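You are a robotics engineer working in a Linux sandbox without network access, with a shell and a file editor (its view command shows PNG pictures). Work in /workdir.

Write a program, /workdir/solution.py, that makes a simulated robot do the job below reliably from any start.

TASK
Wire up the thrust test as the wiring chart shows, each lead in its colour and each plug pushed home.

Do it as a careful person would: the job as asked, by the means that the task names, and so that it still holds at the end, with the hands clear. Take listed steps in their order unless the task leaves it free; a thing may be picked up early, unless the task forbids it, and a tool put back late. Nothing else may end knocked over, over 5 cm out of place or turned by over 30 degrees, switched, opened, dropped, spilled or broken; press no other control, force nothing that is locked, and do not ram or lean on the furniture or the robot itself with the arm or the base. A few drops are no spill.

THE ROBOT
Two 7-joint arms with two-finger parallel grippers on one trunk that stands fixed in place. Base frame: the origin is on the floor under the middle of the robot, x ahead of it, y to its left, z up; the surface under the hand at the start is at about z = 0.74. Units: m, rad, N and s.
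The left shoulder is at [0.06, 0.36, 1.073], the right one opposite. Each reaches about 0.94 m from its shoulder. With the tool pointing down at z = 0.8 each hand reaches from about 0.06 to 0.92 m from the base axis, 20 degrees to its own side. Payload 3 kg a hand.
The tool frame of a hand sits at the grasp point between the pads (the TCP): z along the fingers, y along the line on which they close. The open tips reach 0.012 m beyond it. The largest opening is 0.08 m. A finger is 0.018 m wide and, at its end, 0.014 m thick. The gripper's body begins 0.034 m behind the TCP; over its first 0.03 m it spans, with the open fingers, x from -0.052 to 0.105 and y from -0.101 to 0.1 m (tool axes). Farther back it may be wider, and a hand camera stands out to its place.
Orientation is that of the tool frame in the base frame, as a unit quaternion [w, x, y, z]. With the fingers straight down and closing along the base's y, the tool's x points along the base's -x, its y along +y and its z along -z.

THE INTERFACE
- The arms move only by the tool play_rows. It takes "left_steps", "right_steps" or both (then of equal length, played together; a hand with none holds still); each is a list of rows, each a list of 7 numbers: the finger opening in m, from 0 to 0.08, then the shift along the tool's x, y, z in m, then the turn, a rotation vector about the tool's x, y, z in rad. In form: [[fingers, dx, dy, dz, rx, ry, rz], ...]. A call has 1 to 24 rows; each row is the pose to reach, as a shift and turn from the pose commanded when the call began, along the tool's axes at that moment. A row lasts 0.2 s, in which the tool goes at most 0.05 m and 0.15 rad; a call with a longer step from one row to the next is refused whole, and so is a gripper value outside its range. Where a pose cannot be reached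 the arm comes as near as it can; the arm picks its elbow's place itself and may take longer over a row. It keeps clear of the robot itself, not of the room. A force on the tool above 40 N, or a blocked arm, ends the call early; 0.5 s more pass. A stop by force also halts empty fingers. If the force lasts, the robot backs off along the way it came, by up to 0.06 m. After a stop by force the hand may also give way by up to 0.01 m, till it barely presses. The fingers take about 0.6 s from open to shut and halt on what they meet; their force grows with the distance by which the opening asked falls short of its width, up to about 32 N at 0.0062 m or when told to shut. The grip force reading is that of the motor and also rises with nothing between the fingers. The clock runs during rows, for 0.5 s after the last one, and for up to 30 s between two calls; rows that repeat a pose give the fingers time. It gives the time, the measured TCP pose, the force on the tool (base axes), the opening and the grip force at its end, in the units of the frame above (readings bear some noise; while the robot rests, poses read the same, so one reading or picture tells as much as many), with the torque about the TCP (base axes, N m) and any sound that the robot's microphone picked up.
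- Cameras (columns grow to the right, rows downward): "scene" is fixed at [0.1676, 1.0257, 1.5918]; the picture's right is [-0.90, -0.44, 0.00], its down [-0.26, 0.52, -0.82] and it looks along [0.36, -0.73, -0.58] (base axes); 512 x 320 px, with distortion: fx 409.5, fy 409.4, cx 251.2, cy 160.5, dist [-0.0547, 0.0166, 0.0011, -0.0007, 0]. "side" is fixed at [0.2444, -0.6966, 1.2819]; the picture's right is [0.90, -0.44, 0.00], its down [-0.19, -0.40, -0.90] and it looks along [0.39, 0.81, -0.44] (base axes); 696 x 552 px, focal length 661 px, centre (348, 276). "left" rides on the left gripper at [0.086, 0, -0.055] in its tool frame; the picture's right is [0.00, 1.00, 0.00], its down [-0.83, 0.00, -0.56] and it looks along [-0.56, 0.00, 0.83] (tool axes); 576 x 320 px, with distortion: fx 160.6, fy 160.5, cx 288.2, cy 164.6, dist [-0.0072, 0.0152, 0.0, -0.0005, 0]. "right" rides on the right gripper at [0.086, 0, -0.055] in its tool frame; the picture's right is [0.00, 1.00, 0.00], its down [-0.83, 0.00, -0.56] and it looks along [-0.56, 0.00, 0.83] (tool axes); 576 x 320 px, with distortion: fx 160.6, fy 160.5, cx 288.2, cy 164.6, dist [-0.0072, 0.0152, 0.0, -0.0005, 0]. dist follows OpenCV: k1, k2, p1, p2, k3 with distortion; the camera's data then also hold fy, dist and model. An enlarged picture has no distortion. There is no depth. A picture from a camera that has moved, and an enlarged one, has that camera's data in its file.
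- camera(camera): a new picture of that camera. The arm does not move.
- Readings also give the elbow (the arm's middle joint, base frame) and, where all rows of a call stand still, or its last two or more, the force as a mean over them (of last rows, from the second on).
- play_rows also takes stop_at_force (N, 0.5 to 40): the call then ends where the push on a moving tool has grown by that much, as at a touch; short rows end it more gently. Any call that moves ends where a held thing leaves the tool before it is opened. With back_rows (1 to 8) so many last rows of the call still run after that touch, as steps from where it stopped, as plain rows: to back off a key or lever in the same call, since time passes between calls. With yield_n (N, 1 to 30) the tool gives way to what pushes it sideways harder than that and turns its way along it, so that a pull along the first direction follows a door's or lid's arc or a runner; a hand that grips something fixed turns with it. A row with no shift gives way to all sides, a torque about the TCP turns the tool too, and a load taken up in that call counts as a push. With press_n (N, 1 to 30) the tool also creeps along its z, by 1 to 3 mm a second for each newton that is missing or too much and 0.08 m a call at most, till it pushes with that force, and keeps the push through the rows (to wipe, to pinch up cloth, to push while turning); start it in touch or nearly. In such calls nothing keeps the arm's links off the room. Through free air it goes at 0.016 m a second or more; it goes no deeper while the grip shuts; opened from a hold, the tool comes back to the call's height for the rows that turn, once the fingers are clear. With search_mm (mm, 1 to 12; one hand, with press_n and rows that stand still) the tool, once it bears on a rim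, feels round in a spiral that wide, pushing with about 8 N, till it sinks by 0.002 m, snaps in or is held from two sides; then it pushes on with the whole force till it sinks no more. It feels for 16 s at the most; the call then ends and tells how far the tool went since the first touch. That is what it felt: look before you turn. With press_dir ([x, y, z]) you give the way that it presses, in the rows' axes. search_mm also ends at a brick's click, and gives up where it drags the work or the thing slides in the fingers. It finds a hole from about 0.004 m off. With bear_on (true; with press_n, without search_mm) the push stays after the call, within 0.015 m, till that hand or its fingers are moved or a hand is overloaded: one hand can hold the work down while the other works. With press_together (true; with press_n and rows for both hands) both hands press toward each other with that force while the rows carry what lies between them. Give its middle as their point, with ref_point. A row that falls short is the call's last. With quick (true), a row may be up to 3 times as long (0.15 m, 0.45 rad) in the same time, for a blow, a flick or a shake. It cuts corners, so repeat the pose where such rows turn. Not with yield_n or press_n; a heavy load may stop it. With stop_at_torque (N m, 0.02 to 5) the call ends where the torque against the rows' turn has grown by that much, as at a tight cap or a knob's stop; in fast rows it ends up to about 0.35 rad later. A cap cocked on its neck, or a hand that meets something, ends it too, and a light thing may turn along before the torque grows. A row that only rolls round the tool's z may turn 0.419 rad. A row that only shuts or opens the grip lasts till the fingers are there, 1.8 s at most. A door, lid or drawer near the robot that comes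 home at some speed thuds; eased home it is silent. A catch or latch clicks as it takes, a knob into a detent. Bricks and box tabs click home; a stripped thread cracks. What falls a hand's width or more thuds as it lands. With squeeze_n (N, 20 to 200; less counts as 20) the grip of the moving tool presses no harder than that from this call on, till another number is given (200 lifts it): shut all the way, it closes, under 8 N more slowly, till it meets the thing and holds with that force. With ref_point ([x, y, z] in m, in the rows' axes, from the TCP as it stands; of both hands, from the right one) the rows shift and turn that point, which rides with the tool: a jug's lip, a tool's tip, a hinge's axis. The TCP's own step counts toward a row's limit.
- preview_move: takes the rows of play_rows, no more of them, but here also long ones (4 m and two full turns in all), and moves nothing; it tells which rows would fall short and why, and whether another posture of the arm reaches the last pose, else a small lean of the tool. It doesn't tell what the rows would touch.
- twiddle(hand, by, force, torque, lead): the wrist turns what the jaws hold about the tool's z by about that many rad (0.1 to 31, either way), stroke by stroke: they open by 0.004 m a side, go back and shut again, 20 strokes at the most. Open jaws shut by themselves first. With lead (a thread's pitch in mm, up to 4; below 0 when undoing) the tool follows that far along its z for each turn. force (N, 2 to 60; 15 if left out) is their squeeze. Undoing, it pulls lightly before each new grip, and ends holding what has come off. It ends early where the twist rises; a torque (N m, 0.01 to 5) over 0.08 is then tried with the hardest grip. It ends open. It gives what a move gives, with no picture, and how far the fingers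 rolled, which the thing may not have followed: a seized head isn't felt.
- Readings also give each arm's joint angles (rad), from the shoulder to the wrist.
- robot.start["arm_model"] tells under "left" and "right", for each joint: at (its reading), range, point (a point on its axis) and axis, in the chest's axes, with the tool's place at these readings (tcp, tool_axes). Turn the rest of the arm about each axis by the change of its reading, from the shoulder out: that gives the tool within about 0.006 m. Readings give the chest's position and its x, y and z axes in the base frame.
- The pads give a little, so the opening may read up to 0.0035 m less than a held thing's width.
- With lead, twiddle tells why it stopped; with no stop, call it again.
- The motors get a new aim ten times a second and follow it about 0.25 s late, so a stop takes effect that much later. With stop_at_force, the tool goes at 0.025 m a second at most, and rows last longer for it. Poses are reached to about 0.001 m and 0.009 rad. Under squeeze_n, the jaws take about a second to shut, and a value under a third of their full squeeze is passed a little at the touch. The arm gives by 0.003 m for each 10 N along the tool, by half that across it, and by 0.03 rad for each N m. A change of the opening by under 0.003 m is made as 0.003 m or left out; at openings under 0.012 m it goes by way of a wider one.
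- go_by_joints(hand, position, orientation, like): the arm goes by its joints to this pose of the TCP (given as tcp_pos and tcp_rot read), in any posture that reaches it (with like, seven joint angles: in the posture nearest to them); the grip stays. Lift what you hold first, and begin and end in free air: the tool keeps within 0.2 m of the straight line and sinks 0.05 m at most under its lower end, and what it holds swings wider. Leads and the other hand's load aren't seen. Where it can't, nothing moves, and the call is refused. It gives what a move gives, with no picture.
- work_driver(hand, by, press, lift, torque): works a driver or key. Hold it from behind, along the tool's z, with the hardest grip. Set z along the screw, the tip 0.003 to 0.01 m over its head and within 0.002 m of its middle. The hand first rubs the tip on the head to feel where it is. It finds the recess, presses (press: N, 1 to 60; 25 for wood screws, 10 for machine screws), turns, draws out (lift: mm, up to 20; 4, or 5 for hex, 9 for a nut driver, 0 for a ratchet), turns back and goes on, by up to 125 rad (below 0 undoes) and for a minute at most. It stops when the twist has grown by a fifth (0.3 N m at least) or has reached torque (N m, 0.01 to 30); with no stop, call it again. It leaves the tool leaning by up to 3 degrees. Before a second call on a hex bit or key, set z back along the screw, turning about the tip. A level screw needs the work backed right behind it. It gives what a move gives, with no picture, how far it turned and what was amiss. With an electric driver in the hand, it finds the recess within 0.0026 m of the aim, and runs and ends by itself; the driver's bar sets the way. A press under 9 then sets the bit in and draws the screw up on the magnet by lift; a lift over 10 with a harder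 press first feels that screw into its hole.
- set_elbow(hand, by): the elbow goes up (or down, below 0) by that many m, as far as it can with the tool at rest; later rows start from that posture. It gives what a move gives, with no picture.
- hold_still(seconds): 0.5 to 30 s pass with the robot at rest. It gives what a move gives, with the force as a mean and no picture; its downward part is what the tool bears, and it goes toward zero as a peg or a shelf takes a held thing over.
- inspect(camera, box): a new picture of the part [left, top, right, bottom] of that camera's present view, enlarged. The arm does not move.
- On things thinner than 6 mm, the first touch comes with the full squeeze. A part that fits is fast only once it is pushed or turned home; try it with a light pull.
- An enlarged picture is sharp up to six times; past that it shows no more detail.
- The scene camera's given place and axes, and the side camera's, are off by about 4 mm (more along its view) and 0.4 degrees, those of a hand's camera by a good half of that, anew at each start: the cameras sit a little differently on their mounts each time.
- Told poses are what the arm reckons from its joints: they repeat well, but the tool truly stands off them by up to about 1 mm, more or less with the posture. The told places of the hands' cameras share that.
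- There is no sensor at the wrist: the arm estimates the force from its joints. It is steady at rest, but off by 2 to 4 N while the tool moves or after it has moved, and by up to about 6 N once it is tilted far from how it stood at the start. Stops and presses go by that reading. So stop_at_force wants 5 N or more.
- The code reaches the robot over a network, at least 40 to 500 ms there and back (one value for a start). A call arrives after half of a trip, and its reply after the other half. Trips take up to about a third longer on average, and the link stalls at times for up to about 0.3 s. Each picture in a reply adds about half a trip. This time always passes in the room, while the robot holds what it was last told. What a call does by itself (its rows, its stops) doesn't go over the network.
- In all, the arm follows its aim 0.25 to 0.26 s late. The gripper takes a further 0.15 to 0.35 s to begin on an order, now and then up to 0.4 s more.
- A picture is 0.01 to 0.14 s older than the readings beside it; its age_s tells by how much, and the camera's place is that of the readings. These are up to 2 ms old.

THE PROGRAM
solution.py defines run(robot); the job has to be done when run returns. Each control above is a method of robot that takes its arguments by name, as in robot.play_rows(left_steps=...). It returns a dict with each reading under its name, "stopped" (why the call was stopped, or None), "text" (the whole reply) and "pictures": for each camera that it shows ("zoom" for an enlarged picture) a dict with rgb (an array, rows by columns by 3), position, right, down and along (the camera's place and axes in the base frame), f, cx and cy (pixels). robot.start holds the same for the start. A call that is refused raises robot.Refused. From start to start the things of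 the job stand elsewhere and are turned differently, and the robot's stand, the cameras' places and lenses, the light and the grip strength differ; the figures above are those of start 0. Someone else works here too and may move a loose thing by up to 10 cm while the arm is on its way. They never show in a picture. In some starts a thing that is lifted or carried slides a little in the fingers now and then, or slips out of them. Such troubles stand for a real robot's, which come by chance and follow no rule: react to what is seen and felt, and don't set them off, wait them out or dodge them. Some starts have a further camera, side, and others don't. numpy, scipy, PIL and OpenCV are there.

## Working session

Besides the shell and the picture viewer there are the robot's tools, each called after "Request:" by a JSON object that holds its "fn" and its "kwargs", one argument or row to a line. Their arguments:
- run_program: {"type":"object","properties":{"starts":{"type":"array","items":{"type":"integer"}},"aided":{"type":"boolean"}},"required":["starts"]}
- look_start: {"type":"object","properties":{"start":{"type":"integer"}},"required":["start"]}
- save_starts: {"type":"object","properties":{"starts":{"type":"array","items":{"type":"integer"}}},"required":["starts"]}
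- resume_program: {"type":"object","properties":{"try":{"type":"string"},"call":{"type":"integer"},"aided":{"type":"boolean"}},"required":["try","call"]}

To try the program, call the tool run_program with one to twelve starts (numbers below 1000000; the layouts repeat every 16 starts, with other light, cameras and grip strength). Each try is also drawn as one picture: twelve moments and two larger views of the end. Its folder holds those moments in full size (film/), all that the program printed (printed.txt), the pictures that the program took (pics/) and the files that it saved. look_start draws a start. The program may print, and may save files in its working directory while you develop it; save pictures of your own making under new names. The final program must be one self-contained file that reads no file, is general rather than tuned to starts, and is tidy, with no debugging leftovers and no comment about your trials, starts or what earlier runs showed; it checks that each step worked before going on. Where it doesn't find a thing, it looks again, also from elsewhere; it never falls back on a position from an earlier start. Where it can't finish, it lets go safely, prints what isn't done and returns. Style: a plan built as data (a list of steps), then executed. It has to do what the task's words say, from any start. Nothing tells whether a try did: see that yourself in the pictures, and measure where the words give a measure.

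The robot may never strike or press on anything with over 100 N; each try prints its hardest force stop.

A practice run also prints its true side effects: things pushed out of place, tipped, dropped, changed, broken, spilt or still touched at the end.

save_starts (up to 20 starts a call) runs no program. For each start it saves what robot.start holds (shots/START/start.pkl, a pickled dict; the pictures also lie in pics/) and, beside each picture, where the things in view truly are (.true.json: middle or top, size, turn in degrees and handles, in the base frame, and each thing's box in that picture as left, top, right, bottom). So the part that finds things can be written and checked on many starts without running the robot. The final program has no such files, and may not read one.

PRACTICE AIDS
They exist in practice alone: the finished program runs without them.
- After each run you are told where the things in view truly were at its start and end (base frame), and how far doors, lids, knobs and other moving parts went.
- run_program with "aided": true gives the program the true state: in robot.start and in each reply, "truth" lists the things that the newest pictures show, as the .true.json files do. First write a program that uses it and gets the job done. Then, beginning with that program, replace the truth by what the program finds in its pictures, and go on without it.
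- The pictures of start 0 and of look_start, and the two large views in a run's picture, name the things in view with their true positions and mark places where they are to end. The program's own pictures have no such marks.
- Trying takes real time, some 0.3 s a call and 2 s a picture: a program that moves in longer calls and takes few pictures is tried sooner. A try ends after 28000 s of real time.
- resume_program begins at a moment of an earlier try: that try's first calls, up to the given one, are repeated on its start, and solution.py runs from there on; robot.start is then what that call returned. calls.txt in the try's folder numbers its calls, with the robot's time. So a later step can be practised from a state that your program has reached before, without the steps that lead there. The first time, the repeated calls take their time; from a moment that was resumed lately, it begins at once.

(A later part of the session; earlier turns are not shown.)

```bash
cd /workdir && sed -n 520,700p src/e_job.py; cat spy.py devrun.py t23.py
```

```text
    def carry_in(self, grip, colour, plug, socket):
        """Takes a plug to its socket and pushes it in; if it does not click, it is pushed once more from behind."""
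        grip, plug = self.take(grip, colour, plug)
        hand = grip.hand
        along = unit(hand.rot.T @ direction(grip.yaw, plug.pitch) * [1, 0, 1])
        expected = Plug(hand.rot.T @ (grip.point - hand.pos) * [1, 0, 1] + along * GRIP_BEHIND, along)
        for _ in range(2):
            home = self.enter(hand, colour, socket, self.look_at_hold(hand, colour, socket, expected))
            if home:
                self.plugged[socket], self.held = STARTED, None
                self.last_seen[colour] = self.bench.seated(socket).behind(0.1)
                self.push(hand, socket, *home)
                if self.plugged[socket] != HOME:
                    self.make_sure(colour, socket)
                return
        raise Setback(f"the {colour} plug missed {SOCKETS[socket]}")

    def pairings(self, colour, ends):
        """Which loose end may go into which socket next without crossing the lead's legs, the shortest way first."""
        sockets = self.open_sockets(colour)
        if len(ends) < len(sockets):
            return [(ends[0], min(sockets, key=lambda k: np.linalg.norm(self.bench.sockets[k] - ends[0].plug.shoulder)))]
        outward = [sign * (self.bench.sockets[k] - end.plug.shoulder) @ self.bench.leftward
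                   for sign, end, k in zip((1, -1), ends, sockets)]
        return [(ends[k], sockets[k]) for k in np.argsort(outward) if outward[k] >= min(-0.02, max(outward))]

    def advance(self, colour):
        """Does the next thing for a lead: plugs in an end, or lays it where it can be taken."""
        survey, ends = self.locate(colour)
        pairings = self.pairings(colour, ends)
        for end, socket in pairings:
            print(f"{colour} -> {socket}: gap {self.bench.gap(end.plug.shoulder):.3f} left {self.bench.left(end.plug.shoulder):.3f} yaw {heading(end.plug.axis):.0f} z {end.plug.middle[2]:.3f} clutter", Grip.of_plug(self.left, end.plug, 0, LEAN, GRIP_BEHIND).clutter(survey, kind_of(colour)))  # dev
            hands = sorted(self.hands, key=lambda hand: -hand.arm.sign * self.bench.sockets[socket, 1])
            grips = [Grip.of_plug(hand, end.plug, turn, lean, GRIP_BEHIND) for turn, lean in ((0, LEAN), (-12, LEAN), (12, LEAN), (0, LEAST_LEAN))
                     for hand in hands if socket in self.aims[hand]]
            grip = next((grip for grip in grips if self.can_take(grip, survey, colour)), None)
            if grip and self.bench.gap(end.plug.behind(-PIN)) > BODY + SLEEVE + 0.006:
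                self.carry_in(grip, colour, end.plug, socket)
                for other in ends:
                    if other is not end:
                        self.last_seen[colour] = 0.7 * other.plug.middle + 0.3 * self.bench.seated(socket).behind(0.1)
                return
        self.rearrange(survey, colour, *pairings[self.attempt % len(pairings)])

    def wire(self, colour):
        for _ in range(6):
            if self.open_sockets(colour):
                self.advance(colour)
        if self.open_sockets(colour):
            raise Setback(f"the {colour} lead is not plugged in yet")

    # ---- checking and finishing

    def stands_out(self, hand, colour, socket, aside):
        """How far the plug in a socket stands out of its place, seen from above; None if no plug shows there."""
        bench, plug = self.bench, Plug(self.aims[hand][socket], self.bench.inward)
        rot, sights = attitude(bench.yaw, 5), []
        for left in bench.left(plug.shoulder) + np.array([aside, -aside]):
            pos = bench.place(0.0, left, FREE_HEIGHT)
            hand.go((pos, rot)) if np.linalg.norm(pos - hand.pos) < 0.15 else hand.travel(pos, rot)
            sights.append(self.sight(hand, plug.behind(BODY), 3))
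        return fit_seat(sights, kind_of(colour), plug)

    def push_again(self, hand, colour, socket, out, by_sleeve):
        """Takes a plug that stands out by its body, or by its sleeve to push on its back."""
        bench = self.bench
        behind, up = (BODY + 0.014, 0.003) if by_sleeve else (GRIP_BEHIND + 0.003, 0.0)
        point = self.aims[hand][socket] - bench.inward * (out + behind) + Z * up
        grip, _ = self.take(Grip(hand, point, bench.yaw, bench.yaw, LEAST_LEAN, behind), colour)
        self.held = None
        self.push(hand, socket, grip.pos + bench.inward * (out + 0.002), grip.rot)

    def make_sure(self, colour, socket):
        """Looks at the plug in a socket, and pushes it again until it has clicked home."""
        hand = self.use(max((hand for hand in self.hands if socket in self.aims[hand]),
                            key=lambda hand: hand.arm.sign * self.bench.sockets[socket, 1]))
        shown = False
        for aside, by_sleeve in ((0.035, False), (0.015, True), (0.055, False), (0.025, True)):
            out = self.stands_out(hand, colour, socket, aside)
            if out is None:
                continue
            shown = True
            if out > 0.0035:
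                self.plugged[socket] = STARTED
            if self.plugged[socket] != HOME:
                self.push_again(hand, colour, socket, out, by_sleeve)
            if self.plugged[socket] == HOME:
                return
        if not shown:
            del self.plugged[socket]

    def check(self):
        """Looks at every plug that went in, unless all were home at the last look and nothing was touched since."""
        colours = {socket: colour for colour in COLOURS for socket in self.chart[colour]}
        for socket in [] if self.checked else sorted(self.plugged):
            self.make_sure(colours[socket], socket)
        self.checked = all(state == HOME for state in self.plugged.values())

    def recover(self):
        """After a setback: lays what a hand holds back where it was taken, and lifts the hands clear."""
        if self.held:
            hand, pos = self.held.hand, self.held.pos
            if hand.width > 0.0006:
                hand.go((np.r_[hand.pos[:2], max(hand.pos[2], TABLE + 0.07)], None), (np.r_[pos[:2], TABLE + 0.07], self.held.rot), stop_at_force=8)
                self.lay_down(hand)
        for hand in self.hands:
            self.let_go(hand)

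    def clear(self):
        for hand in self.hands:
            self.park(hand)

    def left_undone(self):
        if not self.chart:
            return ["no lead is plugged in"]
        return [f"the {colour} plug is not home in {SOCKETS[k]}"
                for colour in COLOURS for k in self.chart[colour] if self.plugged.get(k) != HOME]
  # dev
    def tag(self, tag):  # dev
        self.left.robot.tag = tag  # dev


@dataclass
class Step:
    """A step of the job, how often it is tried, and whether the job ends if it fails."""
    action: object
    arguments: tuple = ()
    tries: int = 3
    vital: bool = False


WIRING = [*[Step(Job.wire, (colour,), tries=6) for colour in ("grey", "white", "yellow", "blue", "black", "red", "green")],
          Step(Job.check)]
PLAN = [
    *[Step(Job.calibrate, (side,), tries=5, vital=True) for side in ("right", "left")],
    Step(Job.find_instruments, tries=5, vital=True),
    *[Step(Job.measure_sockets, (side,), tries=5, vital=True) for side in ("right", "left")],
    Step(Job.study_chart, tries=8, vital=True),
    Step(Job.find_leads, tries=5, vital=True),
    *[Step(Job.pull_back, (colour,)) for colour in ("grey", "blue", "white", "yellow", "red", "green", "black")],
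    *WIRING * 3,
]


def carry_out(job, step, refused):
    """Tries a step until it works or its tries are used up."""
    for job.attempt in range(step.tries):
        try:
            step.action(job, *step.arguments)
            return True
        except (Setback, refused) as setback:
            print(f"Setback: {setback}.")
            job.recover()
    return False


def run(robot):
    job = Job(robot)
    for step in PLAN:
        if not carry_out(job, step, robot.Refused) and step.vital:
            break
    job.clear()
    undone = job.left_undone()
    print("Not done: " + "; ".join(undone) + "." if undone else "All plugs are home.")

# ---- development logging
import pickle,time
LIMIT=2400
class Spy:
    def __init__(s,r): s.r=r;s.start=r.start;s.Refused=r.Refused;s.truth=[];s.log=[];s.calls=[];s.tag='';s.last=r.start;s.n=0
    def __getattr__(s,n):
        f=getattr(s.r,n)
        def g(**k):
            if s.last['clock']>LIMIT: raise TimeoutError('dev limit')
            s.n+=1
            o=f(**k)
            if 'clock' in o: s.last=o
            import sys
            fr=sys._getframe(1);st=[]
            while fr and len(st)<8:
                st.append(fr.f_code.co_name);fr=fr.f_back
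            if n=='inspect':
                s.truth=o.get('truth',[])
                s.log.append(dict(n=s.n,tag=s.tag,stack=st,side=k['camera'],pic=o['pictures']['zoom'],truth=s.truth,width=s.last.get(k['camera']+'_grip_width')))
            else: s.calls.append(dict(n=s.n,name=n,stack=st,args=k,reply={a:b for a,b in o.items() if a not in('pictures','truth')}))
            return o
        return g
real_run=run
def run(robot):
    spy=Spy(robot);J=[]
    init=Job.__init__
    def init2(s,r): init(s,r);J.append(s)
    Job.__init__=init2
    import builtins
    p=builtins.print;lines=[]
    builtins.print=lambda *a,**k:lines.append('[%d %.0fs] '%(spy.n,spy.last['clock'])+' '.join(map(str,a)))
    try: real_run(spy)
    except TimeoutError: print('dev limit reached')
    finally:
        builtins.print=p
        open('notes.txt','w').write('\n'.join(lines)+'\n')
        p(len(lines),'lines;',sum('Setback' in l for l in lines),'retries;',lines[-1] if lines else '')
        pickle.dump((spy.log,spy.calls,J[0].bench.__dict__ if J[0].bench else None),open('log.pkl','wb'))
from dev import *
for d in sys.argv[1:]:
    log,calls,extra=pickle.load(open(d+'/log.pkl','rb'))
    px=0.76 if extra['sockets'][:,0].mean()<0.785 else 0.81
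    hist={}
    for l in log:
        for t in l['truth']:
            if t['name'].endswith('plug') and abs(t['centre'][2]-0.78)<0.002 and t['centre'][0]>px-0.03:
                k=int(np.argmin(abs(extra['sockets'][:,1]-t['centre'][1])))
                out=round((px-(0.010 if t["size"][2]>0.054 else 0.012)-t['centre'][0])*1000,1)
                h=hist.setdefault(k,[])
                if out<15 and (not h or abs(h[-1][1]-out)>0.25): h.append((l['n'],out))
    print(d,'snaps',sum('snap' in str(c['reply'].get('heard')) for c in calls),{k:[v for _,v in h] for k,h in sorted(hist.items())}, 'other sounds',[(c['n'],c['reply']['heard']) for c in calls if c['reply'].get('heard') and c['reply']['heard']!='snap'])
    print('    stops',[(c['n'],c['stack'][1:4],c['reply']['stopped'][:90]) for c in calls if c['reply'].get('stopped') and not {'push','enter'}&set(c['stack'])and not ('take' in c['stack'] and 'stop_at_force' in c['args'])])
```

```bash
cd /workdir && cat src/a_core.py src/d_bench.py
```

```text
"""Wires up the thrust test: reads the chart, then plugs in every lead with the hands' cameras as guide."""
from dataclasses import dataclass

import cv2
import numpy as np
from scipy import ndimage
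from scipy.optimize import least_squares, linear_sum_assignment
from scipy.spatial.transform import Rotation

X, Y, Z = np.eye(3)
TABLE = 0.74

# The hand camera in the tool frame: its place, and its right, down and along axes as rows.
CAMERA_AT = np.array([0.086, 0.0, -0.055])
CAMERA_AXES = Rotation.from_matrix([[0, 1, 0], [-0.8271, 0, -0.5621], [-0.5621, 0, 0.8271]]).as_matrix()
OPEN = 0.08
FREE_HEIGHT = TABLE + 0.19


class Setback(Exception):
    """A step did not work; it may be tried again."""


def unit(v):
    return np.asarray(v, float) / max(np.linalg.norm(v), 1e-12)


def wrap(degrees):
    return (degrees + 180) % 360 - 180


def heading(v):
    return float(np.degrees(np.arctan2(v[1], v[0])))


def direction(yaw, rise=0.0):
    a, b = np.broadcast_arrays(np.radians(yaw), np.radians(rise))
    return np.stack([np.cos(a) * np.cos(b), np.sin(a) * np.cos(b), np.sin(b)], -1)


def attitude(yaw, lean):
    """Tool axes with the fingers leaning `lean` degrees from straight down toward `yaw`, the camera behind."""
    return Rotation.from_euler("ZY", [yaw, -lean], degrees=True).as_matrix() @ np.diag([-1.0, 1.0, -1.0])


def sample(image, uv):
    """Interpolated picture values at the pixel places uv (..., 2)."""
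    uv = np.asarray(uv, np.float32)
    flat = uv.reshape(-1, 2)
    padded = np.zeros((-(-len(flat) // 1024) * 1024, 2), np.float32)
    padded[:len(flat)] = flat
    out = cv2.remap(image, padded.reshape(-1, 1024, 2), None, cv2.INTER_LINEAR, borderMode=cv2.BORDER_REPLICATE)
    return out.reshape(-1, *image.shape[2:])[:len(flat)].reshape(uv.shape[:-1] + image.shape[2:])


class View:
    """An enlarged picture of a hand camera, with the place of the camera and of the tool that carries it."""

    def __init__(self, picture, mount_error):
        self.rgb = np.asarray(picture["rgb"], np.float32)
        self.axes = Rotation.from_matrix([picture["right"], picture["down"], picture["along"]]).as_matrix()
        self.f = picture["f"]
        self.centre = np.array([picture["cx"], picture["cy"]])
        self.size = np.array(self.rgb.shape[1::-1])
        self.tool_rot = self.axes.T @ CAMERA_AXES
        self.tool_pos = np.asarray(picture["position"]) - self.tool_rot @ CAMERA_AT
        self.pos = self.tool_pos + self.tool_rot @ (CAMERA_AT + mount_error)

    def project(self, points):
        local = (points - self.pos) @ self.axes.T
        return self.centre + self.f * local[..., :2] / np.maximum(local[..., 2:], 1e-4)

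    def contains(self, uv, margin=1.0):
        return np.all((uv >= margin) & (uv <= self.size - 1 - margin), axis=-1)

    def ray(self, uv):
        xy = (np.asarray(uv) - self.centre) / self.f
        return np.concatenate([xy, np.ones(xy.shape[:-1] + (1,))], -1) @ self.axes

    def on_plane(self, uv, point, normal):
        ray = self.ray(uv)
        return self.pos + ray * (((point - self.pos) @ normal) / (ray @ normal))[..., None]

    def rectify(self, origin, per_column, per_row, columns, rows):
        """The picture as it lies on a plane, and where on that plane it shows anything."""
        u, v = np.meshgrid(np.arange(columns), np.arange(rows))
        uv = self.project(origin + u[..., None] * per_column + v[..., None] * per_row)
        return sample(self.rgb, uv), self.contains(uv)


class Arm:
    """The joints of one arm: which poses it reaches with its elbow up, and with what angles."""

    def __init__(self, start, side):
        model = start["arm_model"][side]
        self.sign = 1 if side == "left" else -1
        chest, origin = np.array(start["chest axes"]), np.array(start["chest position"])
        self.rest, self.limits = np.array(model["at"]), np.array(model["range"]).T + [[0.06], [-0.06]]
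        self.points, self.axes = np.array(model["point"]) @ chest + origin, np.array(model["axis"]) @ chest
        self.tcp, self.rot = np.array(model["tcp"]) @ chest + origin, (np.array(model["tool_axes"]) @ chest).T
        self.limits[0, 3] = 0.55

    def pose(self, joints):
        """The tool's place and axes, and how they follow each joint."""
        turns = Rotation.from_rotvec(self.axes * (joints - self.rest)[:, None]).as_matrix()
        rot, shift, points, axes = np.eye(3), np.zeros(3), [], []
        for point, axis, turn in zip(self.points, self.axes, turns):
            points.append(rot @ point + shift)
            axes.append(rot @ axis)
            rot = rot @ turn
            shift = points[-1] - rot @ point
        pos = rot @ self.tcp + shift
        return pos, rot @ self.rot, np.hstack([np.cross(axes, pos - points), 0.3 * np.array(axes)]).T

    def yaw(self, rot):
        """The heading of an attitude, counted within the range that this wrist turns through."""
        return wrap(heading(rot[:, 1]) - 90 + 60 * self.sign) - 60 * self.sign

    def solve(self, pos, rot):
        """Joint angles for a pose, or None where it is out of reach."""
        joints = self.rest.copy()
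        joints[6] += np.radians(self.yaw(rot) - self.yaw(self.rot)) * self.axes[6, 2]
        for _ in range(40):
            at, axes, follows = self.pose(joints)
            error = np.r_[pos - at, 0.3 * Rotation.from_matrix(rot @ axes.T).as_rotvec()]
            if np.linalg.norm(error) < 0.0005:
                return joints
            follows = np.delete(follows, 2, 1)
            change = np.linalg.solve(follows.T @ follows + 1e-4 * np.eye(6), follows.T @ error)
            change *= min(1.0, 0.4 / np.abs(change).max())
            joints = np.clip(joints + np.insert(change, 2, -joints[2]), *self.limits)
        return None


class Hand:
    """One arm, moved to poses given in the base frame."""

    def __init__(self, robot, side):
        self.robot, self.side = robot, side
        self.arm = Arm(robot.start, side)
        self.lens = robot.start["pictures"][side]
        self.mount_error, self.white = np.zeros(3), np.zeros(3)
        self.opening, self.clicked = OPEN, False
        self.read(robot.start)
        self.pos, self.rot = self.told_pos, self.told_rot

    def read(self, reply):
        w, x, y, z = reply[self.side + "_tcp_rot"]
        self.told_rot = Rotation.from_quat([x, y, z, w]).as_matrix()
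        self.told_pos = np.array(reply[self.side + "_tcp_pos"])
        self.force = np.array(reply[self.side + "_ft_force"])
        self.width = reply[self.side + "_grip_width"]
        self.stopped = reply["stopped"]
        self.clicked |= "snap" in str(reply.get("heard"))

    def rows(self, poses):
        return [[float(v) for v in (self.opening, *self.rot.T @ (pos - self.pos),
                                    *Rotation.from_matrix(self.rot.T @ rot).as_rotvec())] for pos, rot in poses]

    def play(self, poses, **options):
        """Plays the poses as rows. True if the hand got to the last one."""
        for first in range(0, len(poses), 18):
            part = poses[first:first + 18]
            self.read(self.robot.play_rows(**{self.side + "_steps": self.rows(part)}, **options))
            self.pos, self.rot = part[-1]
            off = Rotation.from_matrix(self.rot.T @ self.told_rot).magnitude()
            if self.stopped or np.linalg.norm(self.told_pos - self.pos) > 0.004 or off > 0.03:
                self.pos, self.rot = self.told_pos, self.told_rot
                return False
        return True

    def path(self, waypoints, step):
        """Poses along straight lines through the waypoints (place, attitude or None)."""
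        poses, pos, rot = [], self.pos, self.rot
        for to_pos, to_rot in waypoints:
            to_pos, to_rot = np.asarray(to_pos, float), rot if to_rot is None else to_rot
            yaw, to_yaw = self.arm.yaw(rot), self.arm.yaw(to_rot)
            spin = Rotation.from_euler("z", to_yaw - yaw, degrees=True)
            rest = Rotation.from_matrix((spin.as_matrix() @ rot).T @ to_rot).as_rotvec()
            angle = np.radians(abs(to_yaw - yaw)) + np.linalg.norm(rest)
            count = int(max(1, np.ceil(np.linalg.norm(to_pos - pos) / step), np.ceil(angle / 0.14)))
            for share in np.arange(1, count + 1) / count:
                turn = Rotation.from_euler("z", (to_yaw - yaw) * share, degrees=True).as_matrix()
                poses.append((pos + (to_pos - pos) * share,
                              turn @ rot @ Rotation.from_rotvec(rest * share).as_matrix()))
            pos, rot = to_pos, to_rot
        return poses

    def go(self, *waypoints, step=0.045, **options):
        return self.play(self.path(waypoints, step), **options)

    def shift(self, by, **options):
        return self.go((self.pos + by, None), **options)

    def reaches(self, pos, rot):
        return self.arm.solve(pos, rot) is not None

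    def rise(self):
        """Straight up to where nothing on the bench is in the way."""
        if self.pos[2] < FREE_HEIGHT - 0.005:
            self.shift(Z * (FREE_HEIGHT - self.pos[2]))

    def travel(self, pos, rot):
        """Through the free air to a pose there, arriving with the elbow up."""
        self.rise()
        joints = self.arm.solve(pos, rot)
        if joints is not None:
            x, y, z, w = Rotation.from_matrix(rot).as_quat()
            try:
                self.read(self.robot.go_by_joints(hand=self.side, position=pos.tolist(), orientation=[w, x, y, z],
                                                  like=joints.tolist()))
                self.pos, self.rot = self.told_pos, self.told_rot
                if np.linalg.norm(self.pos - pos) < 0.005:
                    return True
            except self.robot.Refused:
                pass
        return self.go((pos, rot))

    def set_fingers(self, opening, **options):
        self.opening = opening
        self.play([(self.pos, self.rot)] * 6, **options)

    def look(self, point, zoom):
        """An enlarged picture around a point. It also tells where the tool stands."""
        local = CAMERA_AXES @ (self.rot.T @ (np.asarray(point) - self.pos) - CAMERA_AT - self.mount_error)
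        size = np.array(self.lens["rgb"].shape[1::-1])
        middle = self.lens["f"] * local[:2] / max(local[2], 1e-3) + [self.lens["cx"], self.lens["cy"]]
        half = size / zoom / 2
        middle = np.clip(middle, half, size - half)
        box = [int(round(v)) for v in (*(middle - half), *(middle + half))]
        view = View(self.robot.inspect(camera=self.side, box=box)["pictures"]["zoom"], self.mount_error)
        self.pos, self.rot = view.tool_pos, view.tool_rot
        return view


# ---------------------------------------------------------------- the bench

def hand_points(opening):
    """Points on the hand's lower edges and corners, in the tool frame."""
    profiles = [([(-0.025, -0.034), (0.025, -0.034), (-0.031, -0.046), (0.031, -0.046), (-0.031, -0.1), (0.031, -0.1)], 0.101),
                ([(-0.04, -0.047), (-0.052, -0.047), (-0.052, -0.06), (-0.052, -0.082)], 0.035),
                ([(0.096, -0.049), (0.105, -0.068), (0.09, -0.09)], 0.02),
                ([(-0.009, 0.012), (0.009, 0.012)], opening / 2 + 0.014),
                ([(-0.011, -0.015), (0.011, -0.015)], opening / 2 + 0.024)]
    return np.array([(x, y, z) for corners, half in profiles for x, z in corners for y in np.linspace(-half, half, 7)])


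@dataclass
class Bench:
    """The row of instruments: the sockets' places and the heading in which plugs go in."""
    sockets: np.ndarray
    yaw: float

    @property
    def inward(self):
        return direction(self.yaw)

    @property
    def leftward(self):
        return direction(self.yaw + 90)

    def gap(self, points):
        """How far in front of the instruments points lie."""
        return (self.sockets.mean(0) - points) @ self.inward

    def left(self, points):
        """How far left of the row's middle points lie."""
        return (points - self.sockets.mean(0)) @ self.leftward

    def place(self, gap, left, z):
        return (self.sockets.mean(0) - self.inward * gap + self.leftward * left) * [1, 1, 0] + Z * z

    def seated(self, socket):
        return Plug(self.sockets[socket], self.inward)

    def room(self, pos, rot, opening):
        """How far a hand that comes straight down to a pose stays off the instruments and the plugs in them."""
        points = hand_points(opening) @ rot.T + pos
        gap, height = self.gap(points), points[:, 2] - TABLE
        return min(np.maximum(gap, height - 0.108).min(), np.maximum(gap - BODY - SLEEVE, height - 0.047).min())
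```

```bash
cd /workdir && cat src/c_leads.py
```

```text
# ---------------------------------------------------------------- the leads

PIN, BODY, SLEEVE = 0.018, 0.028, 0.010
BODY_RADIUS, CABLE_RADIUS = 0.0065, 0.002
LYING = TABLE + BODY_RADIUS
STRIDE = 0.004
GRIP_BEHIND = 0.017

# Leads are told from the table by their tint; white and grey share one, but grey is darker and bluer.
LEAD_TINTS = {"red": (0.97, -0.09), "yellow": (0.13, -0.88), "green": (-0.73, -0.54), "blue": (-0.36, 0.66)}
KINDS = [*LEAD_TINTS, "black", "pale"]


def kind_of(colour):
    return colour if colour in KINDS else "pale"


def shades_of(kind):
    """The kinds that a plug's pixels may be sorted into: a black one has light spots, and a pale one dark flanks."""
    return [kind] if kind in LEAD_TINTS else ["black", "pale"]


def ramp(value, low, high):
    return np.clip((value - low) / (high - low), 0, 1)


def disc(radius):
    return cv2.getStructuringElement(cv2.MORPH_ELLIPSE, (2 * radius + 1,) * 2)


def finger_white(view, width):
    """The tint that this camera gives to something neutral: the light backs of its fingers."""
    backs = np.array([(0.0094, sign * (width / 2 + 0.0116), z) for sign in (1, -1) for z in np.linspace(-0.005, 0.005, 9)])
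    return tint(sample(view.rgb, view.project(backs @ view.tool_rot.T + view.tool_pos)).mean(0))


def finger_mask(view, width):
    """The pixels that the hand's own fingers may cover."""
    mask = np.zeros(view.rgb.shape[:2], np.uint8)
    for sign in (1, -1):
        for levels in ([(0.008, 0.0095, 0.0145), (-0.007, 0.0095, 0.0145)], [(-0.007, 0.0095, 0.0145), (-0.034, 0.012, 0.03)]):
            corners = np.array([(x, sign * (width / 2 + y), z) for z, half, thick in levels
                                for x in (-half, half) for y in (0.0, thick)])
            uv = view.project(corners @ view.tool_rot.T + view.tool_pos)
            cv2.fillConvexPoly(mask, cv2.convexHull(np.int32(np.round(uv))), 1)
    return cv2.dilate(mask, np.ones((5, 5))) > 0


class Sight:
    """A view of the table, sorted into the kinds of lead that its pixels show."""

    def __init__(self, view, hand, bench):
        self.view = view
        pixels = np.stack(np.meshgrid(*map(np.arange, view.size)), -1)
        self.unseen = (bench.gap(view.on_plane(pixels, Z * TABLE, Z)) < 0.003) | (view.ray(pixels)[..., 2] > -0.05)
        self.unseen |= finger_mask(view, hand.width)
        tints = tint(cv2.GaussianBlur(view.rgb, (0, 0), 0.7)) - hand.white * [1, 1, 0]
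        table = self.table_behind(tints)
        change = tints - table
        matt = np.percentile(table[..., 2][~self.unseen], 30)
        self.whiteness = np.float32(tints @ [2, -2, 1] - matt + 0.25 * ramp(view.rgb.min(2), 244, 253))
        self.glare = np.float32(ramp(table[..., 2] - matt, 0.15, 0.3))
        self.masks = {}
        for kind, aim in LEAD_TINTS.items():
            toward = aim - table[..., :2]
            size = np.sum(toward ** 2, -1)
            share = np.sum(change[..., :2] * toward, -1) / size
            aside = np.abs(change[..., 0] * toward[..., 1] - change[..., 1] * toward[..., 0]) / size
            self.masks[kind] = ramp(share, 0.35, 0.8) * ramp(aside / np.maximum(share, 0.1), 0.5, 0.3)
        fringe = cv2.dilate(ramp(sum(self.masks.values()), 0.1, 0.4), np.ones((5, 5)))
        plain = ramp(np.linalg.norm(tints[..., :2], axis=-1), 0.26, 0.18) * (1 - fringe)
        neutral = change[..., :2].sum(-1) / np.maximum(-table[..., :2].sum(-1), 0.1)
        flank = disc(self.pixels(0.0025))
        light = cv2.dilate(ramp(neutral, 0.4, 0.7) * ramp(change[..., 2], 0.1, 0.25) * ~self.unseen, flank)
        self.masks["pale"] = plain * ramp(neutral, 0.35, 0.75) * light
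        self.masks["black"] = (plain * ramp(np.minimum(neutral, 1) - change[..., 2], 0.5, 1.0)
                               * ramp(-change[..., 2], 0.05, 0.25) * (1 - light))
        self.masks = {kind: np.float32(mask * ~self.unseen) for kind, mask in self.masks.items()}

    def pixels(self, length):
        """How many pixels a length on the table spans."""
        return max(2, int(length * self.view.f / (self.view.pos[2] - TABLE)))

    def table_behind(self, tints):
        """The tint of the bare table around each pixel."""
        step = self.pixels(0.005)
        nearest = ndimage.distance_transform_edt(self.unseen[::step, ::step], return_distances=False, return_indices=True)
        small = cv2.blur(tints, (3, 3))[::step, ::step][tuple(nearest)]
        return cv2.resize(ndimage.median_filter(small, (11, 11, 1)), tuple(self.view.size))

    def covered(self, *kinds):
        """Where a lead of these kinds could lie without showing."""
        others = sum(mask for other, mask in self.masks.items() if other not in kinds)
        return np.maximum(cv2.dilate(np.minimum(others, 1), np.ones((3, 3))), self.unseen)

    def shape(self, kind):
        """The view, mask and cover to fit an outline to."""
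        kinds = shades_of(kind)
        return self.view, np.minimum(sum(self.masks[kind] for kind in kinds), 1), self.covered(*kinds)


@dataclass
class Plug:
    """The middle of the face that the pin stands on, and the way the pin points."""
    shoulder: np.ndarray
    axis: np.ndarray

    def behind(self, length):
        return self.shoulder - self.axis * length

    @property
    def middle(self):
        return self.behind(BODY / 2)

    @property
    def back(self):
        """Points along the top of the body."""
        return self.behind(np.linspace(0.004, BODY - 0.004, 6)[:, None]) + Z * BODY_RADIUS * 0.6

    @property
    def section(self):
        """Points all over the body's level section."""
        return self.back[:, None] + unit(np.cross(Z, self.axis)) * np.linspace(-0.006, 0.006, 13)[:, None] - Z * 0.002

    @property
    def pitch(self):
        return float(np.degrees(np.arcsin(np.clip(self.axis[2], -1, 1))))

    def overlaps(self, other):
        apart = (self.middle - other.middle)[:2]
        along = apart @ unit(other.axis[:2])
        return abs(along) < 0.8 * BODY and apart @ apart - along ** 2 < 0.01 ** 2


def plug_template(x, y, yaw):
    """Weights that score a plug with its middle at x = y = 0 and its pin toward yaw."""
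    along, aside = (x * d[0] + y * d[1] for d in (direction(yaw), direction(yaw + 90)))
    aside, end = np.abs(aside), BODY / 2
    parts = [(1.0, -end + 0.001, end - 0.001, 0.0025, 0.0055), (0.3, -end + 0.001, end - 0.001, 0.0, 0.0025),
             (0.3, -end - SLEEVE - 0.008, -end - 0.001, 0.0, 0.0025), (-0.4, -end, end, 0.009, 0.012),
             (-0.5, end + 0.004, end + 0.012, 0.003, 0.007), (-0.2, end + PIN + 0.001, end + PIN + 0.006, 0.0, 0.004),
             (-0.3, -end - 0.012, -end - 0.004, 0.0055, 0.009)]
    zones = [(along > back) & (along < front) & (aside >= inner) & (aside < outer) for _, back, front, inner, outer in parts]
    return sum(part[0] * zone / zone.sum() for part, zone in zip(parts, zones))


def side_outline(view, shoulder, axis):
    """Pixels on the outline of plugs' bodies and sleeves (..., n, 2), with the outward normals."""
    shoulder, axis = shoulder[..., None, :], axis[..., None, :]
    to_eye = view.pos - shoulder
    ahead = np.sum(to_eye * axis, -1, keepdims=True)
    near = to_eye - ahead * axis
    distance = np.linalg.norm(near, axis=-1, keepdims=True)
    near = near / distance
    side = np.cross(axis, near)
    edge = np.arccos(np.minimum(BODY_RADIUS / distance, 1))
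    points, tangents = [], []
    back = np.r_[np.linspace(0.002, BODY - 0.002, 7), BODY + SLEEVE * np.array([0.3, 0.55, 0.8])][:, None]
    radius = np.where(back < BODY, BODY_RADIUS - 0.0001, 0.0042 - 0.12 * (back - BODY))
    for sign in (1, -1):
        points.append(shoulder - axis * back + radius * (near * np.cos(edge) + sign * side * np.sin(edge)))
        tangents.append(axis + 0 * back)
    for end, faces_eye in ((0.0, ahead > 0), (BODY, ahead < -BODY)):
        shares = np.linspace(-0.85, 0.85, 10)[:, None]
        angle = np.where(faces_eye, np.pi + shares * (np.pi - edge), shares * edge)
        points.append(shoulder - axis * end + (BODY_RADIUS - 0.0002) * (near * np.cos(angle) + side * np.sin(angle)))
        tangents.append(side * np.cos(angle) - near * np.sin(angle))
    points, tangents = np.concatenate(points, -2), np.concatenate(tangents, -2)
    uv = view.project(points)
    normals = (view.project(points + 1e-4 * tangents) - uv)[..., ::-1] * [1, -1]
    outward = np.sign(np.sum(normals * (uv - view.project(shoulder - axis * BODY / 2)), -1, keepdims=True))
    return uv, normals * outward / np.maximum(np.linalg.norm(normals, axis=-1, keepdims=True), 1e-9)


def rear_outline(view, shoulder, axis):
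    """The part of that outline that shows against the table when the plug is in a socket."""
    keep = np.r_[5:10, 15:20, 30:33, 37:40]
    return [part[..., keep, :] for part in side_outline(view, shoulder, axis)]


def end_outline(view, shoulder, axis):
    """The same for the rounded top and bottom of plugs' bodies that are seen from nearly straight behind."""
    angles = np.linspace(0, 2 * np.pi, 48, endpoint=False)[:, None]
    rim = (BODY_RADIUS - 0.0002) * (view.axes[0] * np.cos(angles) + np.cross(axis, view.axes[0])[..., None, :] * np.sin(angles))
    uv = view.project(np.concatenate([(shoulder - axis * back)[..., None, :] + rim for back in (0, BODY)], -2))
    normals = direction(np.r_[np.arange(30, 151, 7.5), np.arange(210, 331, 7.5)])[:, :2]
    return np.take_along_axis(uv, np.argmax(uv @ normals.T, -2)[..., None], -2), normals


def fit_outline(pictures, outline, model, guess, leeway, reach):
    """Moves a plug model onto the edges of masks, given as (view, mask, covered).

    Gives the model's numbers and the share of its outline that was found. `leeway` tells how far each number
    may stray from the guess, and `reach` how far edges are sought, in metres."""
    numbers = np.array(guess, float)
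    for within in (reach, reach / 2, 0.0012):
        edges = []
        for view, mask, covered in pictures:
            shoulder, axis = model(numbers)
            uv, normals = outline(view, shoulder, axis)
            scale = view.f / ((shoulder - view.pos) @ view.axes[2])
            offsets = np.linspace(-1, 1, 25) * max(within * scale, 2.0)
            half = max(1.5, 0.0007 * scale)
            line = uv[:, None] + offsets[:, None] * normals[:, None]
            inner, outer = line - half * normals[:, None], line + half * normals[:, None]
            drop = sample(mask, inner) - sample(mask, outer) + 0.5 * (
                sample(mask, (line + inner) / 2) - sample(mask, (line + outer) / 2))
            offset, strength = peak_offsets(drop - 0.1 * (offsets / offsets[-1]) ** 2, offsets)
            found = uv + offset[:, None] * normals
            clear = (sample(covered, found + half * normals) < 0.5) & view.contains(found, 2)
            edges.append((view, found, normals, ramp(strength, 0.4, 0.9) * clear, scale))

        def misfit(p):
            return np.concatenate([np.sum((outline(view, *model(p))[0] - found) * normals, 1) * weight / max(0.4, 0.0002 * scale)
                                   for view, found, normals, weight, scale in edges] + [(p - guess) / leeway])

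        fit = least_squares(misfit, numbers, x_scale=leeway, loss="soft_l1", max_nfev=12)
        numbers = fit.x
    weights = np.concatenate([weight for _, _, _, weight, _ in edges])
    return numbers, float(np.mean((weights > 0.3) & (np.abs(fit.fun[:len(weights)]) < 2.5 * weights)))


def fit_plug(sights, kind, plug, leeway=(0.005, 0.005, 0.003, 10, 5), reach=0.003):
    """A plug on the table, refined in several sights, and the share of its outline that they show."""
    def model(p):
        axis = direction(p[3], p[4])
        return p[:3] + axis * BODY / 2, axis

    pictures = [sight.shape(kind) for sight in sights]
    guess = [*plug.middle, heading(plug.axis), plug.pitch]
    numbers, share = fit_outline(pictures, side_outline, model, guess, np.array(leeway), reach)
    return Plug(*model(numbers)), share


def fit_seat(sights, kind, seated):
    """How far a plug stands out of its place in a socket; None if none shows there."""
    def model(p):
        return seated.behind(p[0]) + np.cross(Z, seated.axis) * p[1], seated.axis

    pictures = [sight.shape(kind) for sight in sights]
    fits = [fit_outline(pictures, rear_outline, model, [out, 0.0], np.array([0.003, 0.001]), 0.0025)
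            for out in np.arange(0, PIN, 0.004)]
    (out, _), share = max(fits, key=lambda fit: fit[1])
    print(f"   seat {kind} out {out * 1000:.1f} share {share:.2f}", [round(f[1], 2) for f in fits])  # dev
    return out if share > 0.42 else None


def fit_hold(sight, kind, expected):
    """Where a plug sits between the fingers (tool frame), from a sight with the table behind it; None if none shows."""
    view, mask, covered = sight.shape(kind)
    above, pivot = np.cross(expected.axis, -Y), expected.behind(GRIP_BEHIND)

    def in_tool(p):
        turn = np.radians(p[..., 1:])
        axis = expected.axis * np.cos(turn) + above * np.sin(turn)
        return pivot + above * p[..., :1] + axis * GRIP_BEHIND, axis

    def model(p):
        shoulder, axis = in_tool(p)
        return shoulder @ view.tool_rot.T + view.tool_pos, axis @ view.tool_rot.T

    leeway = np.array([0.002, 6])
    grid = np.mgrid[-6:9.1:0.4, -45:46:1.5].reshape(2, -1).T * [0.001, 1]
    uv, normals = end_outline(view, *model(grid))
    inner, outer = sample(mask, uv - 3 * normals), sample(np.maximum(mask, covered), uv + 3 * normals)
    score = np.mean(inner * (1 - outer) - 0.5 * (1 - inner) * (1 - sample(covered, uv - 3 * normals)), 1)
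    guess = grid[np.argmax(score - 0.025 * np.linalg.norm(grid / leeway, axis=1))]
    numbers, share = fit_outline([(view, mask, covered)], end_outline, model, guess, leeway, 0.0012)
    return Plug(*in_tool(numbers)) if share > 0.25 else None


class Survey:
    """What three sights from above agree on: maps of where leads of each kind lie, and how high."""
    RES = 0.0015
    LEVELS = TABLE + 0.0025 + 0.004 * np.arange(16)

    def __init__(self, sights, centre, size):
        self.sights = sights
        self.origin = np.asarray(centre[:2]) - np.asarray(size) / 2
        self.shape = tuple(int(length / self.RES) for length in size)
        self.seen = np.min([self.lift(sight, np.float32(~sight.unseen), self.LEVELS[:1])[0] for sight in sights], 0) > 0.5  # dev
        self.volumes, self.maps, self.heights, self.tall = {}, {}, {}, {}
        for kind in KINDS:
            masks = [cv2.GaussianBlur(sight.masks[kind], (0, 0), 0.7) for sight in sights]
            covers = [np.maximum(sight.covered(kind), sight.glare * (kind == "pale")) for sight in sights]
            volume = self.volumes[kind] = self.agree(masks, covers, self.LEVELS)
            lying = [cv2.dilate(self.drop(sight, volume[:2]), np.ones((3, 3))) for sight in sights]
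            raised = self.agree([np.maximum(mask - 1.5 * part, 0) for mask, part in zip(masks, lying)],
                                [np.maximum(cover, part) for cover, part in zip(covers, lying)], self.LEVELS[2:])
            sure = np.concatenate([volume[:2], np.minimum(volume[2:], 1.5 * raised)])
            self.maps[kind] = sure.max(0)
            around = ndimage.uniform_filter(sure + volume, (1, 3, 3)) - 0.01 * np.arange(len(volume))[:, None, None]
            self.heights[kind] = np.float32(self.LEVELS[around.argmax(0)])
            thick = cv2.morphologyEx(np.uint8(self.maps[kind] > 0.45), cv2.MORPH_OPEN, disc(3))
            self.tall[kind] = np.float32((cv2.dilate(thick, disc(1)) > 0) | (self.heights[kind] > self.LEVELS[0] + 0.001))

    def homography(self, view, z):
        """From the cells of a map at height z (rows along x, columns along y) to a view's pixels."""
        lens = np.array([[view.f, 0, view.centre[0]], [0, view.f, view.centre[1]], [0, 0, 1]]) @ view.axes
        return lens @ np.stack([Y * self.RES, X * self.RES, np.r_[self.origin, z] - view.pos], 1)

    def lift(self, sight, image, levels, outside=0.0):
        """An image as it would lie at each of these heights."""
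        return np.array([cv2.warpPerspective(image, self.homography(sight.view, z), self.shape[::-1], borderValue=outside,
                                             flags=cv2.INTER_LINEAR | cv2.WARP_INVERSE_MAP) for z in levels])

    def drop(self, sight, layers):
        """The lowest layers of a volume as a sight would show them."""
        return np.max([cv2.warpPerspective(layer, self.homography(sight.view, z), tuple(sight.view.size))
                       for layer, z in zip(layers, self.LEVELS)], 0)

    def agree(self, masks, covers, levels):
        """Where in space two sights show something and the third does not deny it."""
        shown = np.array([self.lift(sight, mask, levels) for sight, mask in zip(self.sights, masks)])
        hidden = np.array([self.lift(sight, cover, levels, 1.0) for sight, cover in zip(self.sights, covers)])
        second = np.minimum(shown[:2].max(0), np.maximum(shown[:2].min(0), shown[2]))
        return np.sqrt(np.maximum(shown, 0.45 * hidden).min(0) * second)

    def cells(self, points):
        return ((np.asarray(points)[..., :2] - self.origin) / self.RES)[..., ::-1]

    def read(self, image, points, outside=0.0):
        cells = self.cells(points)
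        inside = np.all((cells >= 0) & (cells < np.array(self.shape[::-1]) - 1), -1)
        return np.where(inside, sample(np.float32(image), cells), outside)

    def plugs(self, kind):
        """All plugs of a kind, the clearest first."""
        reach, yaws = int(0.038 / self.RES), np.arange(0, 360, 10)
        x, y = np.mgrid[-reach:reach + 1, -reach:reach + 1] * self.RES
        templates = np.float32([plug_template(x, y, yaw).ravel() for yaw in yaws])
        candidates = []
        for level in range(1, 12, 2):
            layer = self.volumes[kind][level]
            cells = np.nonzero(cv2.blur(layer, (5, 5)) > 0.55)
            patches = np.lib.stride_tricks.sliding_window_view(np.pad(layer, reach), x.shape)[cells]
            scores = patches.reshape(-1, x.size) @ templates.T - 0.01 * level
            candidates += [(row.max(), yaws[row.argmax()], *(self.origin + np.array(cell) * self.RES), self.LEVELS[level])
                           for row, *cell in zip(scores, *cells) if row.max() > 0.82]
        tried, found, clearness = [], [], []
        for _, yaw, *middle in sorted(candidates, reverse=True):
            rough = Plug(middle + direction(yaw) * BODY / 2, direction(yaw))
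            if len(tried) < 10 and not any(rough.overlaps(other) for other in tried + found):
                tried.append(rough)
                plug, share = fit_plug(self.sights, kind, rough)
                fill = np.median([np.mean(sample(sight.masks[kind], sight.view.project(plug.section)))
                                  for sight in self.sights])
                if share > 0.3 and fill > 0.6 and share + fill > 1.1 and not any(plug.overlaps(other) for other in found):
                    found.append(plug)
                    clearness.append(share + fill)
        return [found[k] for k in np.argsort(clearness)[::-1]]

    def trace(self, kind, plug, ends):
        """Points along the cable that leaves a plug, up to one of the given cable ends or as far as it shows."""
        shown = cv2.GaussianBlur(self.maps[kind], (0, 0), 0.8)
        hidden = np.max([self.maps[other] for other in KINDS if other != kind], 0)
        beside = cv2.dilate(shown, disc(7))
        gain = np.maximum(shown, 0.3 * np.minimum(cv2.dilate(hidden, np.ones((5, 5))), 2 * beside)) - 0.35
        paths = plug.behind(BODY + SLEEVE)[None, None, :2]
        yaws, totals, best = np.array([heading(-plug.axis)]), np.zeros(1), (0.0, paths[0])
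        turns = np.array([-30, -20, -11, -4, 0, 4, 11, 20, 30])
        for count in range(95):
            new_yaws = (yaws[:, None] + turns).ravel()
            parents = np.repeat(np.arange(len(yaws)), len(turns))
            points = paths[parents, -1] + STRIDE * direction(new_yaws)[:, :2]
            again = np.linalg.norm(paths[parents, :-4] - points[:, None], axis=-1).min(1, initial=1.0) < 0.004
            new_totals = (totals[parents] + np.where(again, -0.1, self.read(gain, points, -0.35))
                          - np.tile(0.25 * (turns / 30) ** 2, len(yaws)))
            order = np.argsort(-new_totals)
            _, first = np.unique(np.c_[np.round(points[order] / 0.002), np.round(new_yaws[order] / 15)], axis=0, return_index=True)
            keep = order[np.sort(first)[:120]]
            paths = np.concatenate([paths[parents[keep]], points[keep, None]], 1)
            yaws, totals = new_yaws[keep], new_totals[keep]
            if totals[0] > best[0]:
                best = (totals[0], paths[0])
            if totals[0] < best[0] - 3 or count > 30 and any(np.linalg.norm(paths[0, -1] - end[:2]) < 0.005 for end in ends):
                break
        return np.c_[best[1], ndimage.median_filter(self.read(self.heights[kind], best[1], TABLE), 5, mode="nearest")]

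    def whiteness(self, plug):
        """How much lighter than the table, and how little blue, a plug's back is."""
        return float(np.median([sample(sight.whiteness, sight.view.project(plug.back)) for sight in self.sights]))
```

```bash
cd /workdir && for s in 0 1 2 4 6 7 8 9; do echo -n "$s: "; grep seat runs/013_start$s/notes.txt | sed -E 's/.*seat ([a-z]+) out ([-0-9.]+) share ([0-9.]+).*/\1:\2/' | tr '\n' ' '; echo; done; python3 t23.py runs/013_start{2,7,8} 2>&1 | cut -c1-400; grep -E "seat|push|touch" runs/014_start2/notes.txt | cut -c1-110 | head -60
```

```text
0: pale:3.7 yellow:4.5 black:-1.4 black:-1.2 yellow:0.5 green:0.2 blue:0.2 pale:0.2 yellow:0.6 blue:0.2 green:2.2 green:2.6 pale:0.2 pale:-0.2 pale:-0.5 red:-0.6 black:-1.6 red:-0.6 black:-1.3 yellow:0.2 green:0.3 blue:0.2 pale:0.1 yellow:0.6 blue:0.3 green:0.5 pale:0.2 pale:-0.1 pale:-0.3 
1: red:0.5 black:-1.2 red:-0.7 black:-1.1 yellow:0.3 green:1.2 blue:0.4 pale:-0.1 yellow:1.3 blue:-0.0 green:0.6 pale:-0.7 pale:-0.2 pale:-0.8 
2: black:0.8 red:1.4 black:1.2 red:-1.0 red:-0.7 black:0.6 yellow:0.4 blue:0.2 pale:0.3 yellow:2.6 blue:-0.2 pale:-0.4 pale:-0.9 pale:-0.7 red:1.0 black:1.3 red:-0.8 black:0.6 yellow:-0.3 green:-0.1 blue:-0.1 pale:-0.4 yellow:2.2 blue:-0.3 green:-0.2 pale:0.9 pale:-0.3 pale:-0.4 
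4: red:0.8 black:-0.9 red:-0.4 black:-1.0 yellow:-0.1 green:-0.1 blue:1.2 pale:-0.1 yellow:1.1 blue:-0.1 green:0.6 pale:0.1 pale:0.3 pale:-1.2 
6: pale:3.8 yellow:4.6 red:-0.3 black:-1.2 red:-0.5 black:-1.1 yellow:0.4 blue:-0.0 pale:0.1 yellow:0.6 blue:-0.3 green:1.3 pale:-0.3 pale:-0.9 red:-0.5 black:-1.5 red:-0.3 black:-1.0 yellow:0.2 green:0.7 blue:0.5 pale:-0.1 yellow:0.7 blue:-0.1 green:1.4 pale:-0.4 pale:-0.4 pale:-0.8 
7: pale:2.1 yellow:5.0 black:3.2 black:3.0 red:1.5 black:-0.6 red:-0.5 black:-0.9 yellow:0.4 green:0.5 blue:0.5 pale:0.3 yellow:0.9 blue:0.2 green:0.6 pale:2.0 pale:0.7 pale:1.1 
8: pale:3.4 pale:3.7 pale:3.8 yellow:2.4 red:-1.3 black:-1.9 red:0.3 black:-0.6 yellow:0.2 green:0.1 blue:-0.5 pale:-0.2 yellow:2.1 blue:1.0 green:1.9 pale:0.2 pale:0.9 pale:0.2 
9: red:0.2 black:-0.8 red:-0.4 black:-1.2 yellow:0.5 green:0.7 blue:0.7 pale:1.0 yellow:-0.2 blue:-0.1 green:-0.2 pale:-0.2 pale:-0.1 pale:-0.4 
runs/013_start2 snaps 13 {0: [1.0], 1: [2.0], 2: [0.0], 3: [2.0], 4: [0.0], 5: [0.0], 7: [0.0], 8: [0.0], 10: [0.0], 12: [0.0]} other sounds []
    stops []
runs/013_start7 snaps 13 {0: [1.0], 1: [0.0], 2: [0.0], 3: [4.0, 0.0], 4: [0.0], 5: [0.0], 7: [0.0], 8: [4.0, 0.0], 10: [0.0], 12: [0.0]} other sounds []
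    stops []
runs/013_start8 snaps 13 {0: [0.0], 1: [0.0], 2: [1.0], 3: [0.0], 4: [0.0], 5: [0.0], 7: [4.0, 0.0], 8: [2.0], 10: [1.0], 12: [0.0]} other sounds []
    stops []
[119 182s]    touch 11.3 [ 0.  2. -1.] 
[121 195s]    push 5.1 [-1.  3.  0.]  True
[122 199s]    push 0.9 [-28.   3.   4.] snap False
[164 278s]    touch 11.7 [ 2. -0. -0.] 
[166 298s]    push 4.5 [-1.  4. -0.]  True
[167 302s]    push -0.2 [-26.   6.   5.] snap False
[182 327s]    seat black out 7.1 share 0.44 [0.28, 0.25, 0.44, 0.28, 0.22]
[197 353s]    seat black out -0.6 share 0.75 [0.75, 0.38, 0.22, 0.03, 0.09]
[202 363s]    push 1.4 [-15.  -2.   3.]  False
[203 366s]    push -2.8 [-32.  -2.   5.]  False
[210 374s]    seat black out -0.7 share 0.94 [0.94, 0.5, 0.16, 0.19, 0.12]
[215 384s]    push 2.3 [-15.  -0.   3.]  False
[216 388s]    push -1.1 [-38.  -0.   8.]  False
[223 397s]    seat black out -0.8 share 0.91 [0.91, 0.47, 0.03, 0.06, 0.06]
[228 407s]    push 1.2 [-13.  -1.   5.]  False
[229 410s]    push -2.9 [-31.  -1.   6.]  False
[236 418s]    seat black out -0.6 share 0.97 [0.97, 0.72, 0.19, 0.16, 0.16]
[241 429s]    push 0.4 [-15.  -1.   9.]  False
[242 431s]    push 0.3 [-6. -2.  4.]  True
[257 457s]    seat black out 5.7 share 0.94 [0.47, 0.94, 0.94, 0.19, 0.25]
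[268 476s]    seat black out 4.8 share 0.75 [0.38, 0.72, 0.75, 0.19, 0.06]
[273 487s]    push 1.9 [-13.   1.   4.]  False
[274 490s]    push -2.8 [-31.   0.   6.]  False
[281 499s]    seat black out -0.5 share 1.00 [1.0, 0.59, 0.28, 0.19, 0.16]
[286 511s]    push 2.7 [-15.   2.   3.]  False
[287 514s]    push -0.9 [-37.   0.   6.]  False
[294 524s]    seat black out -0.2 share 1.00 [1.0, 0.94, 0.22, 0.06, 0.09]
[299 534s]    push 1.7 [-14.   1.   5.]  False
[300 537s]    push -3.6 [-29.  -1.   5.]  False
[307 546s]    seat black out -0.8 share 0.91 [0.91, 0.44, 0.19, 0.19, 0.19]
[312 556s]    push 1.4 [-16.  -0.   3.]  False
[313 559s]    push -0.8 [-36.  -0.   5.]  False
[328 584s]    seat black out 6.0 share 0.84 [0.31, 0.81, 0.84, 0.19, 0.28]
[342 607s]    seat black out -0.4 share 0.88 [0.88, 0.75, 0.12, 0.16, 0.09]
[347 617s]    push 0.9 [-15.  -2.   4.]  False
[348 619s]    push 0.8 [-29.  -2.   8.]  False
[355 628s]    seat black out -0.6 share 0.84 [0.84, 0.69, 0.12, 0.19, 0.12]
[360 638s]    push 1.1 [-16.  -1.   4.]  False
[361 641s]    push -1.1 [-39.  -2.   7.]  False
[368 650s]    seat black out -0.3 share 0.69 [0.69, 0.62, 0.12, 0.09, 0.06]
[373 660s]    push 1.1 [-15.  -2.   4.]  False
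[374 663s]    push -2.4 [-32.  -2.   6.]  False
[381 672s]    seat black out -0.2 share 0.97 [0.97, 0.69, 0.16, 0.25, 0.16]
[386 683s]    push 2.7 [-15.   0.   4.]  False
[387 686s]    push -1.0 [-39.  -0.   6.]  False
[402 713s]    seat black out 3.3 share 0.78 [0.72, 0.78, 0.44, 0.16, 0.03]
[416 736s]    seat black out -0.4 share 0.53 [0.5, 0.53, 0.19, 0.06, 0.06]
[421 746s]    push 1.7 [-12.  -3.   3.]  False
[422 749s]    push -2.3 [-32.  -3.   4.]  False
[429 758s]    seat black out -0.1 share 0.91 [0.84, 0.91, 0.16, 0.19, 0.19]
[434 769s]    push 1.7 [-15.  -0.   2.]  False
[435 772s]    push -1.0 [-36.   0.   6.]  False
[442 781s]    seat black out -0.3 share 0.88 [0.88, 0.69, 0.16, 0.06, 0.06]
[447 791s]    push 1.6 [-15.  -2.   6.]  False
[448 794s]    push -3.7 [-32.  -4.   6.]  False
[455 803s]    seat black out -0.5 share 1.00 [1.0, 0.91, 0.12, 0.19, 0.16]
[460 813s]    push 2.0 [-15.  -1.   4.]  False
[461 816s]    push -1.0 [-37.  -1.   6.]  False
[476 841s]    seat black out 6.4 share 0.97 [0.34, 0.94, 0.97, 0.25, 0.22]
[488 862s]    seat black out 5.5 share 0.75 [0.34, 0.75, 0.75, 0.25, 0.16]
```

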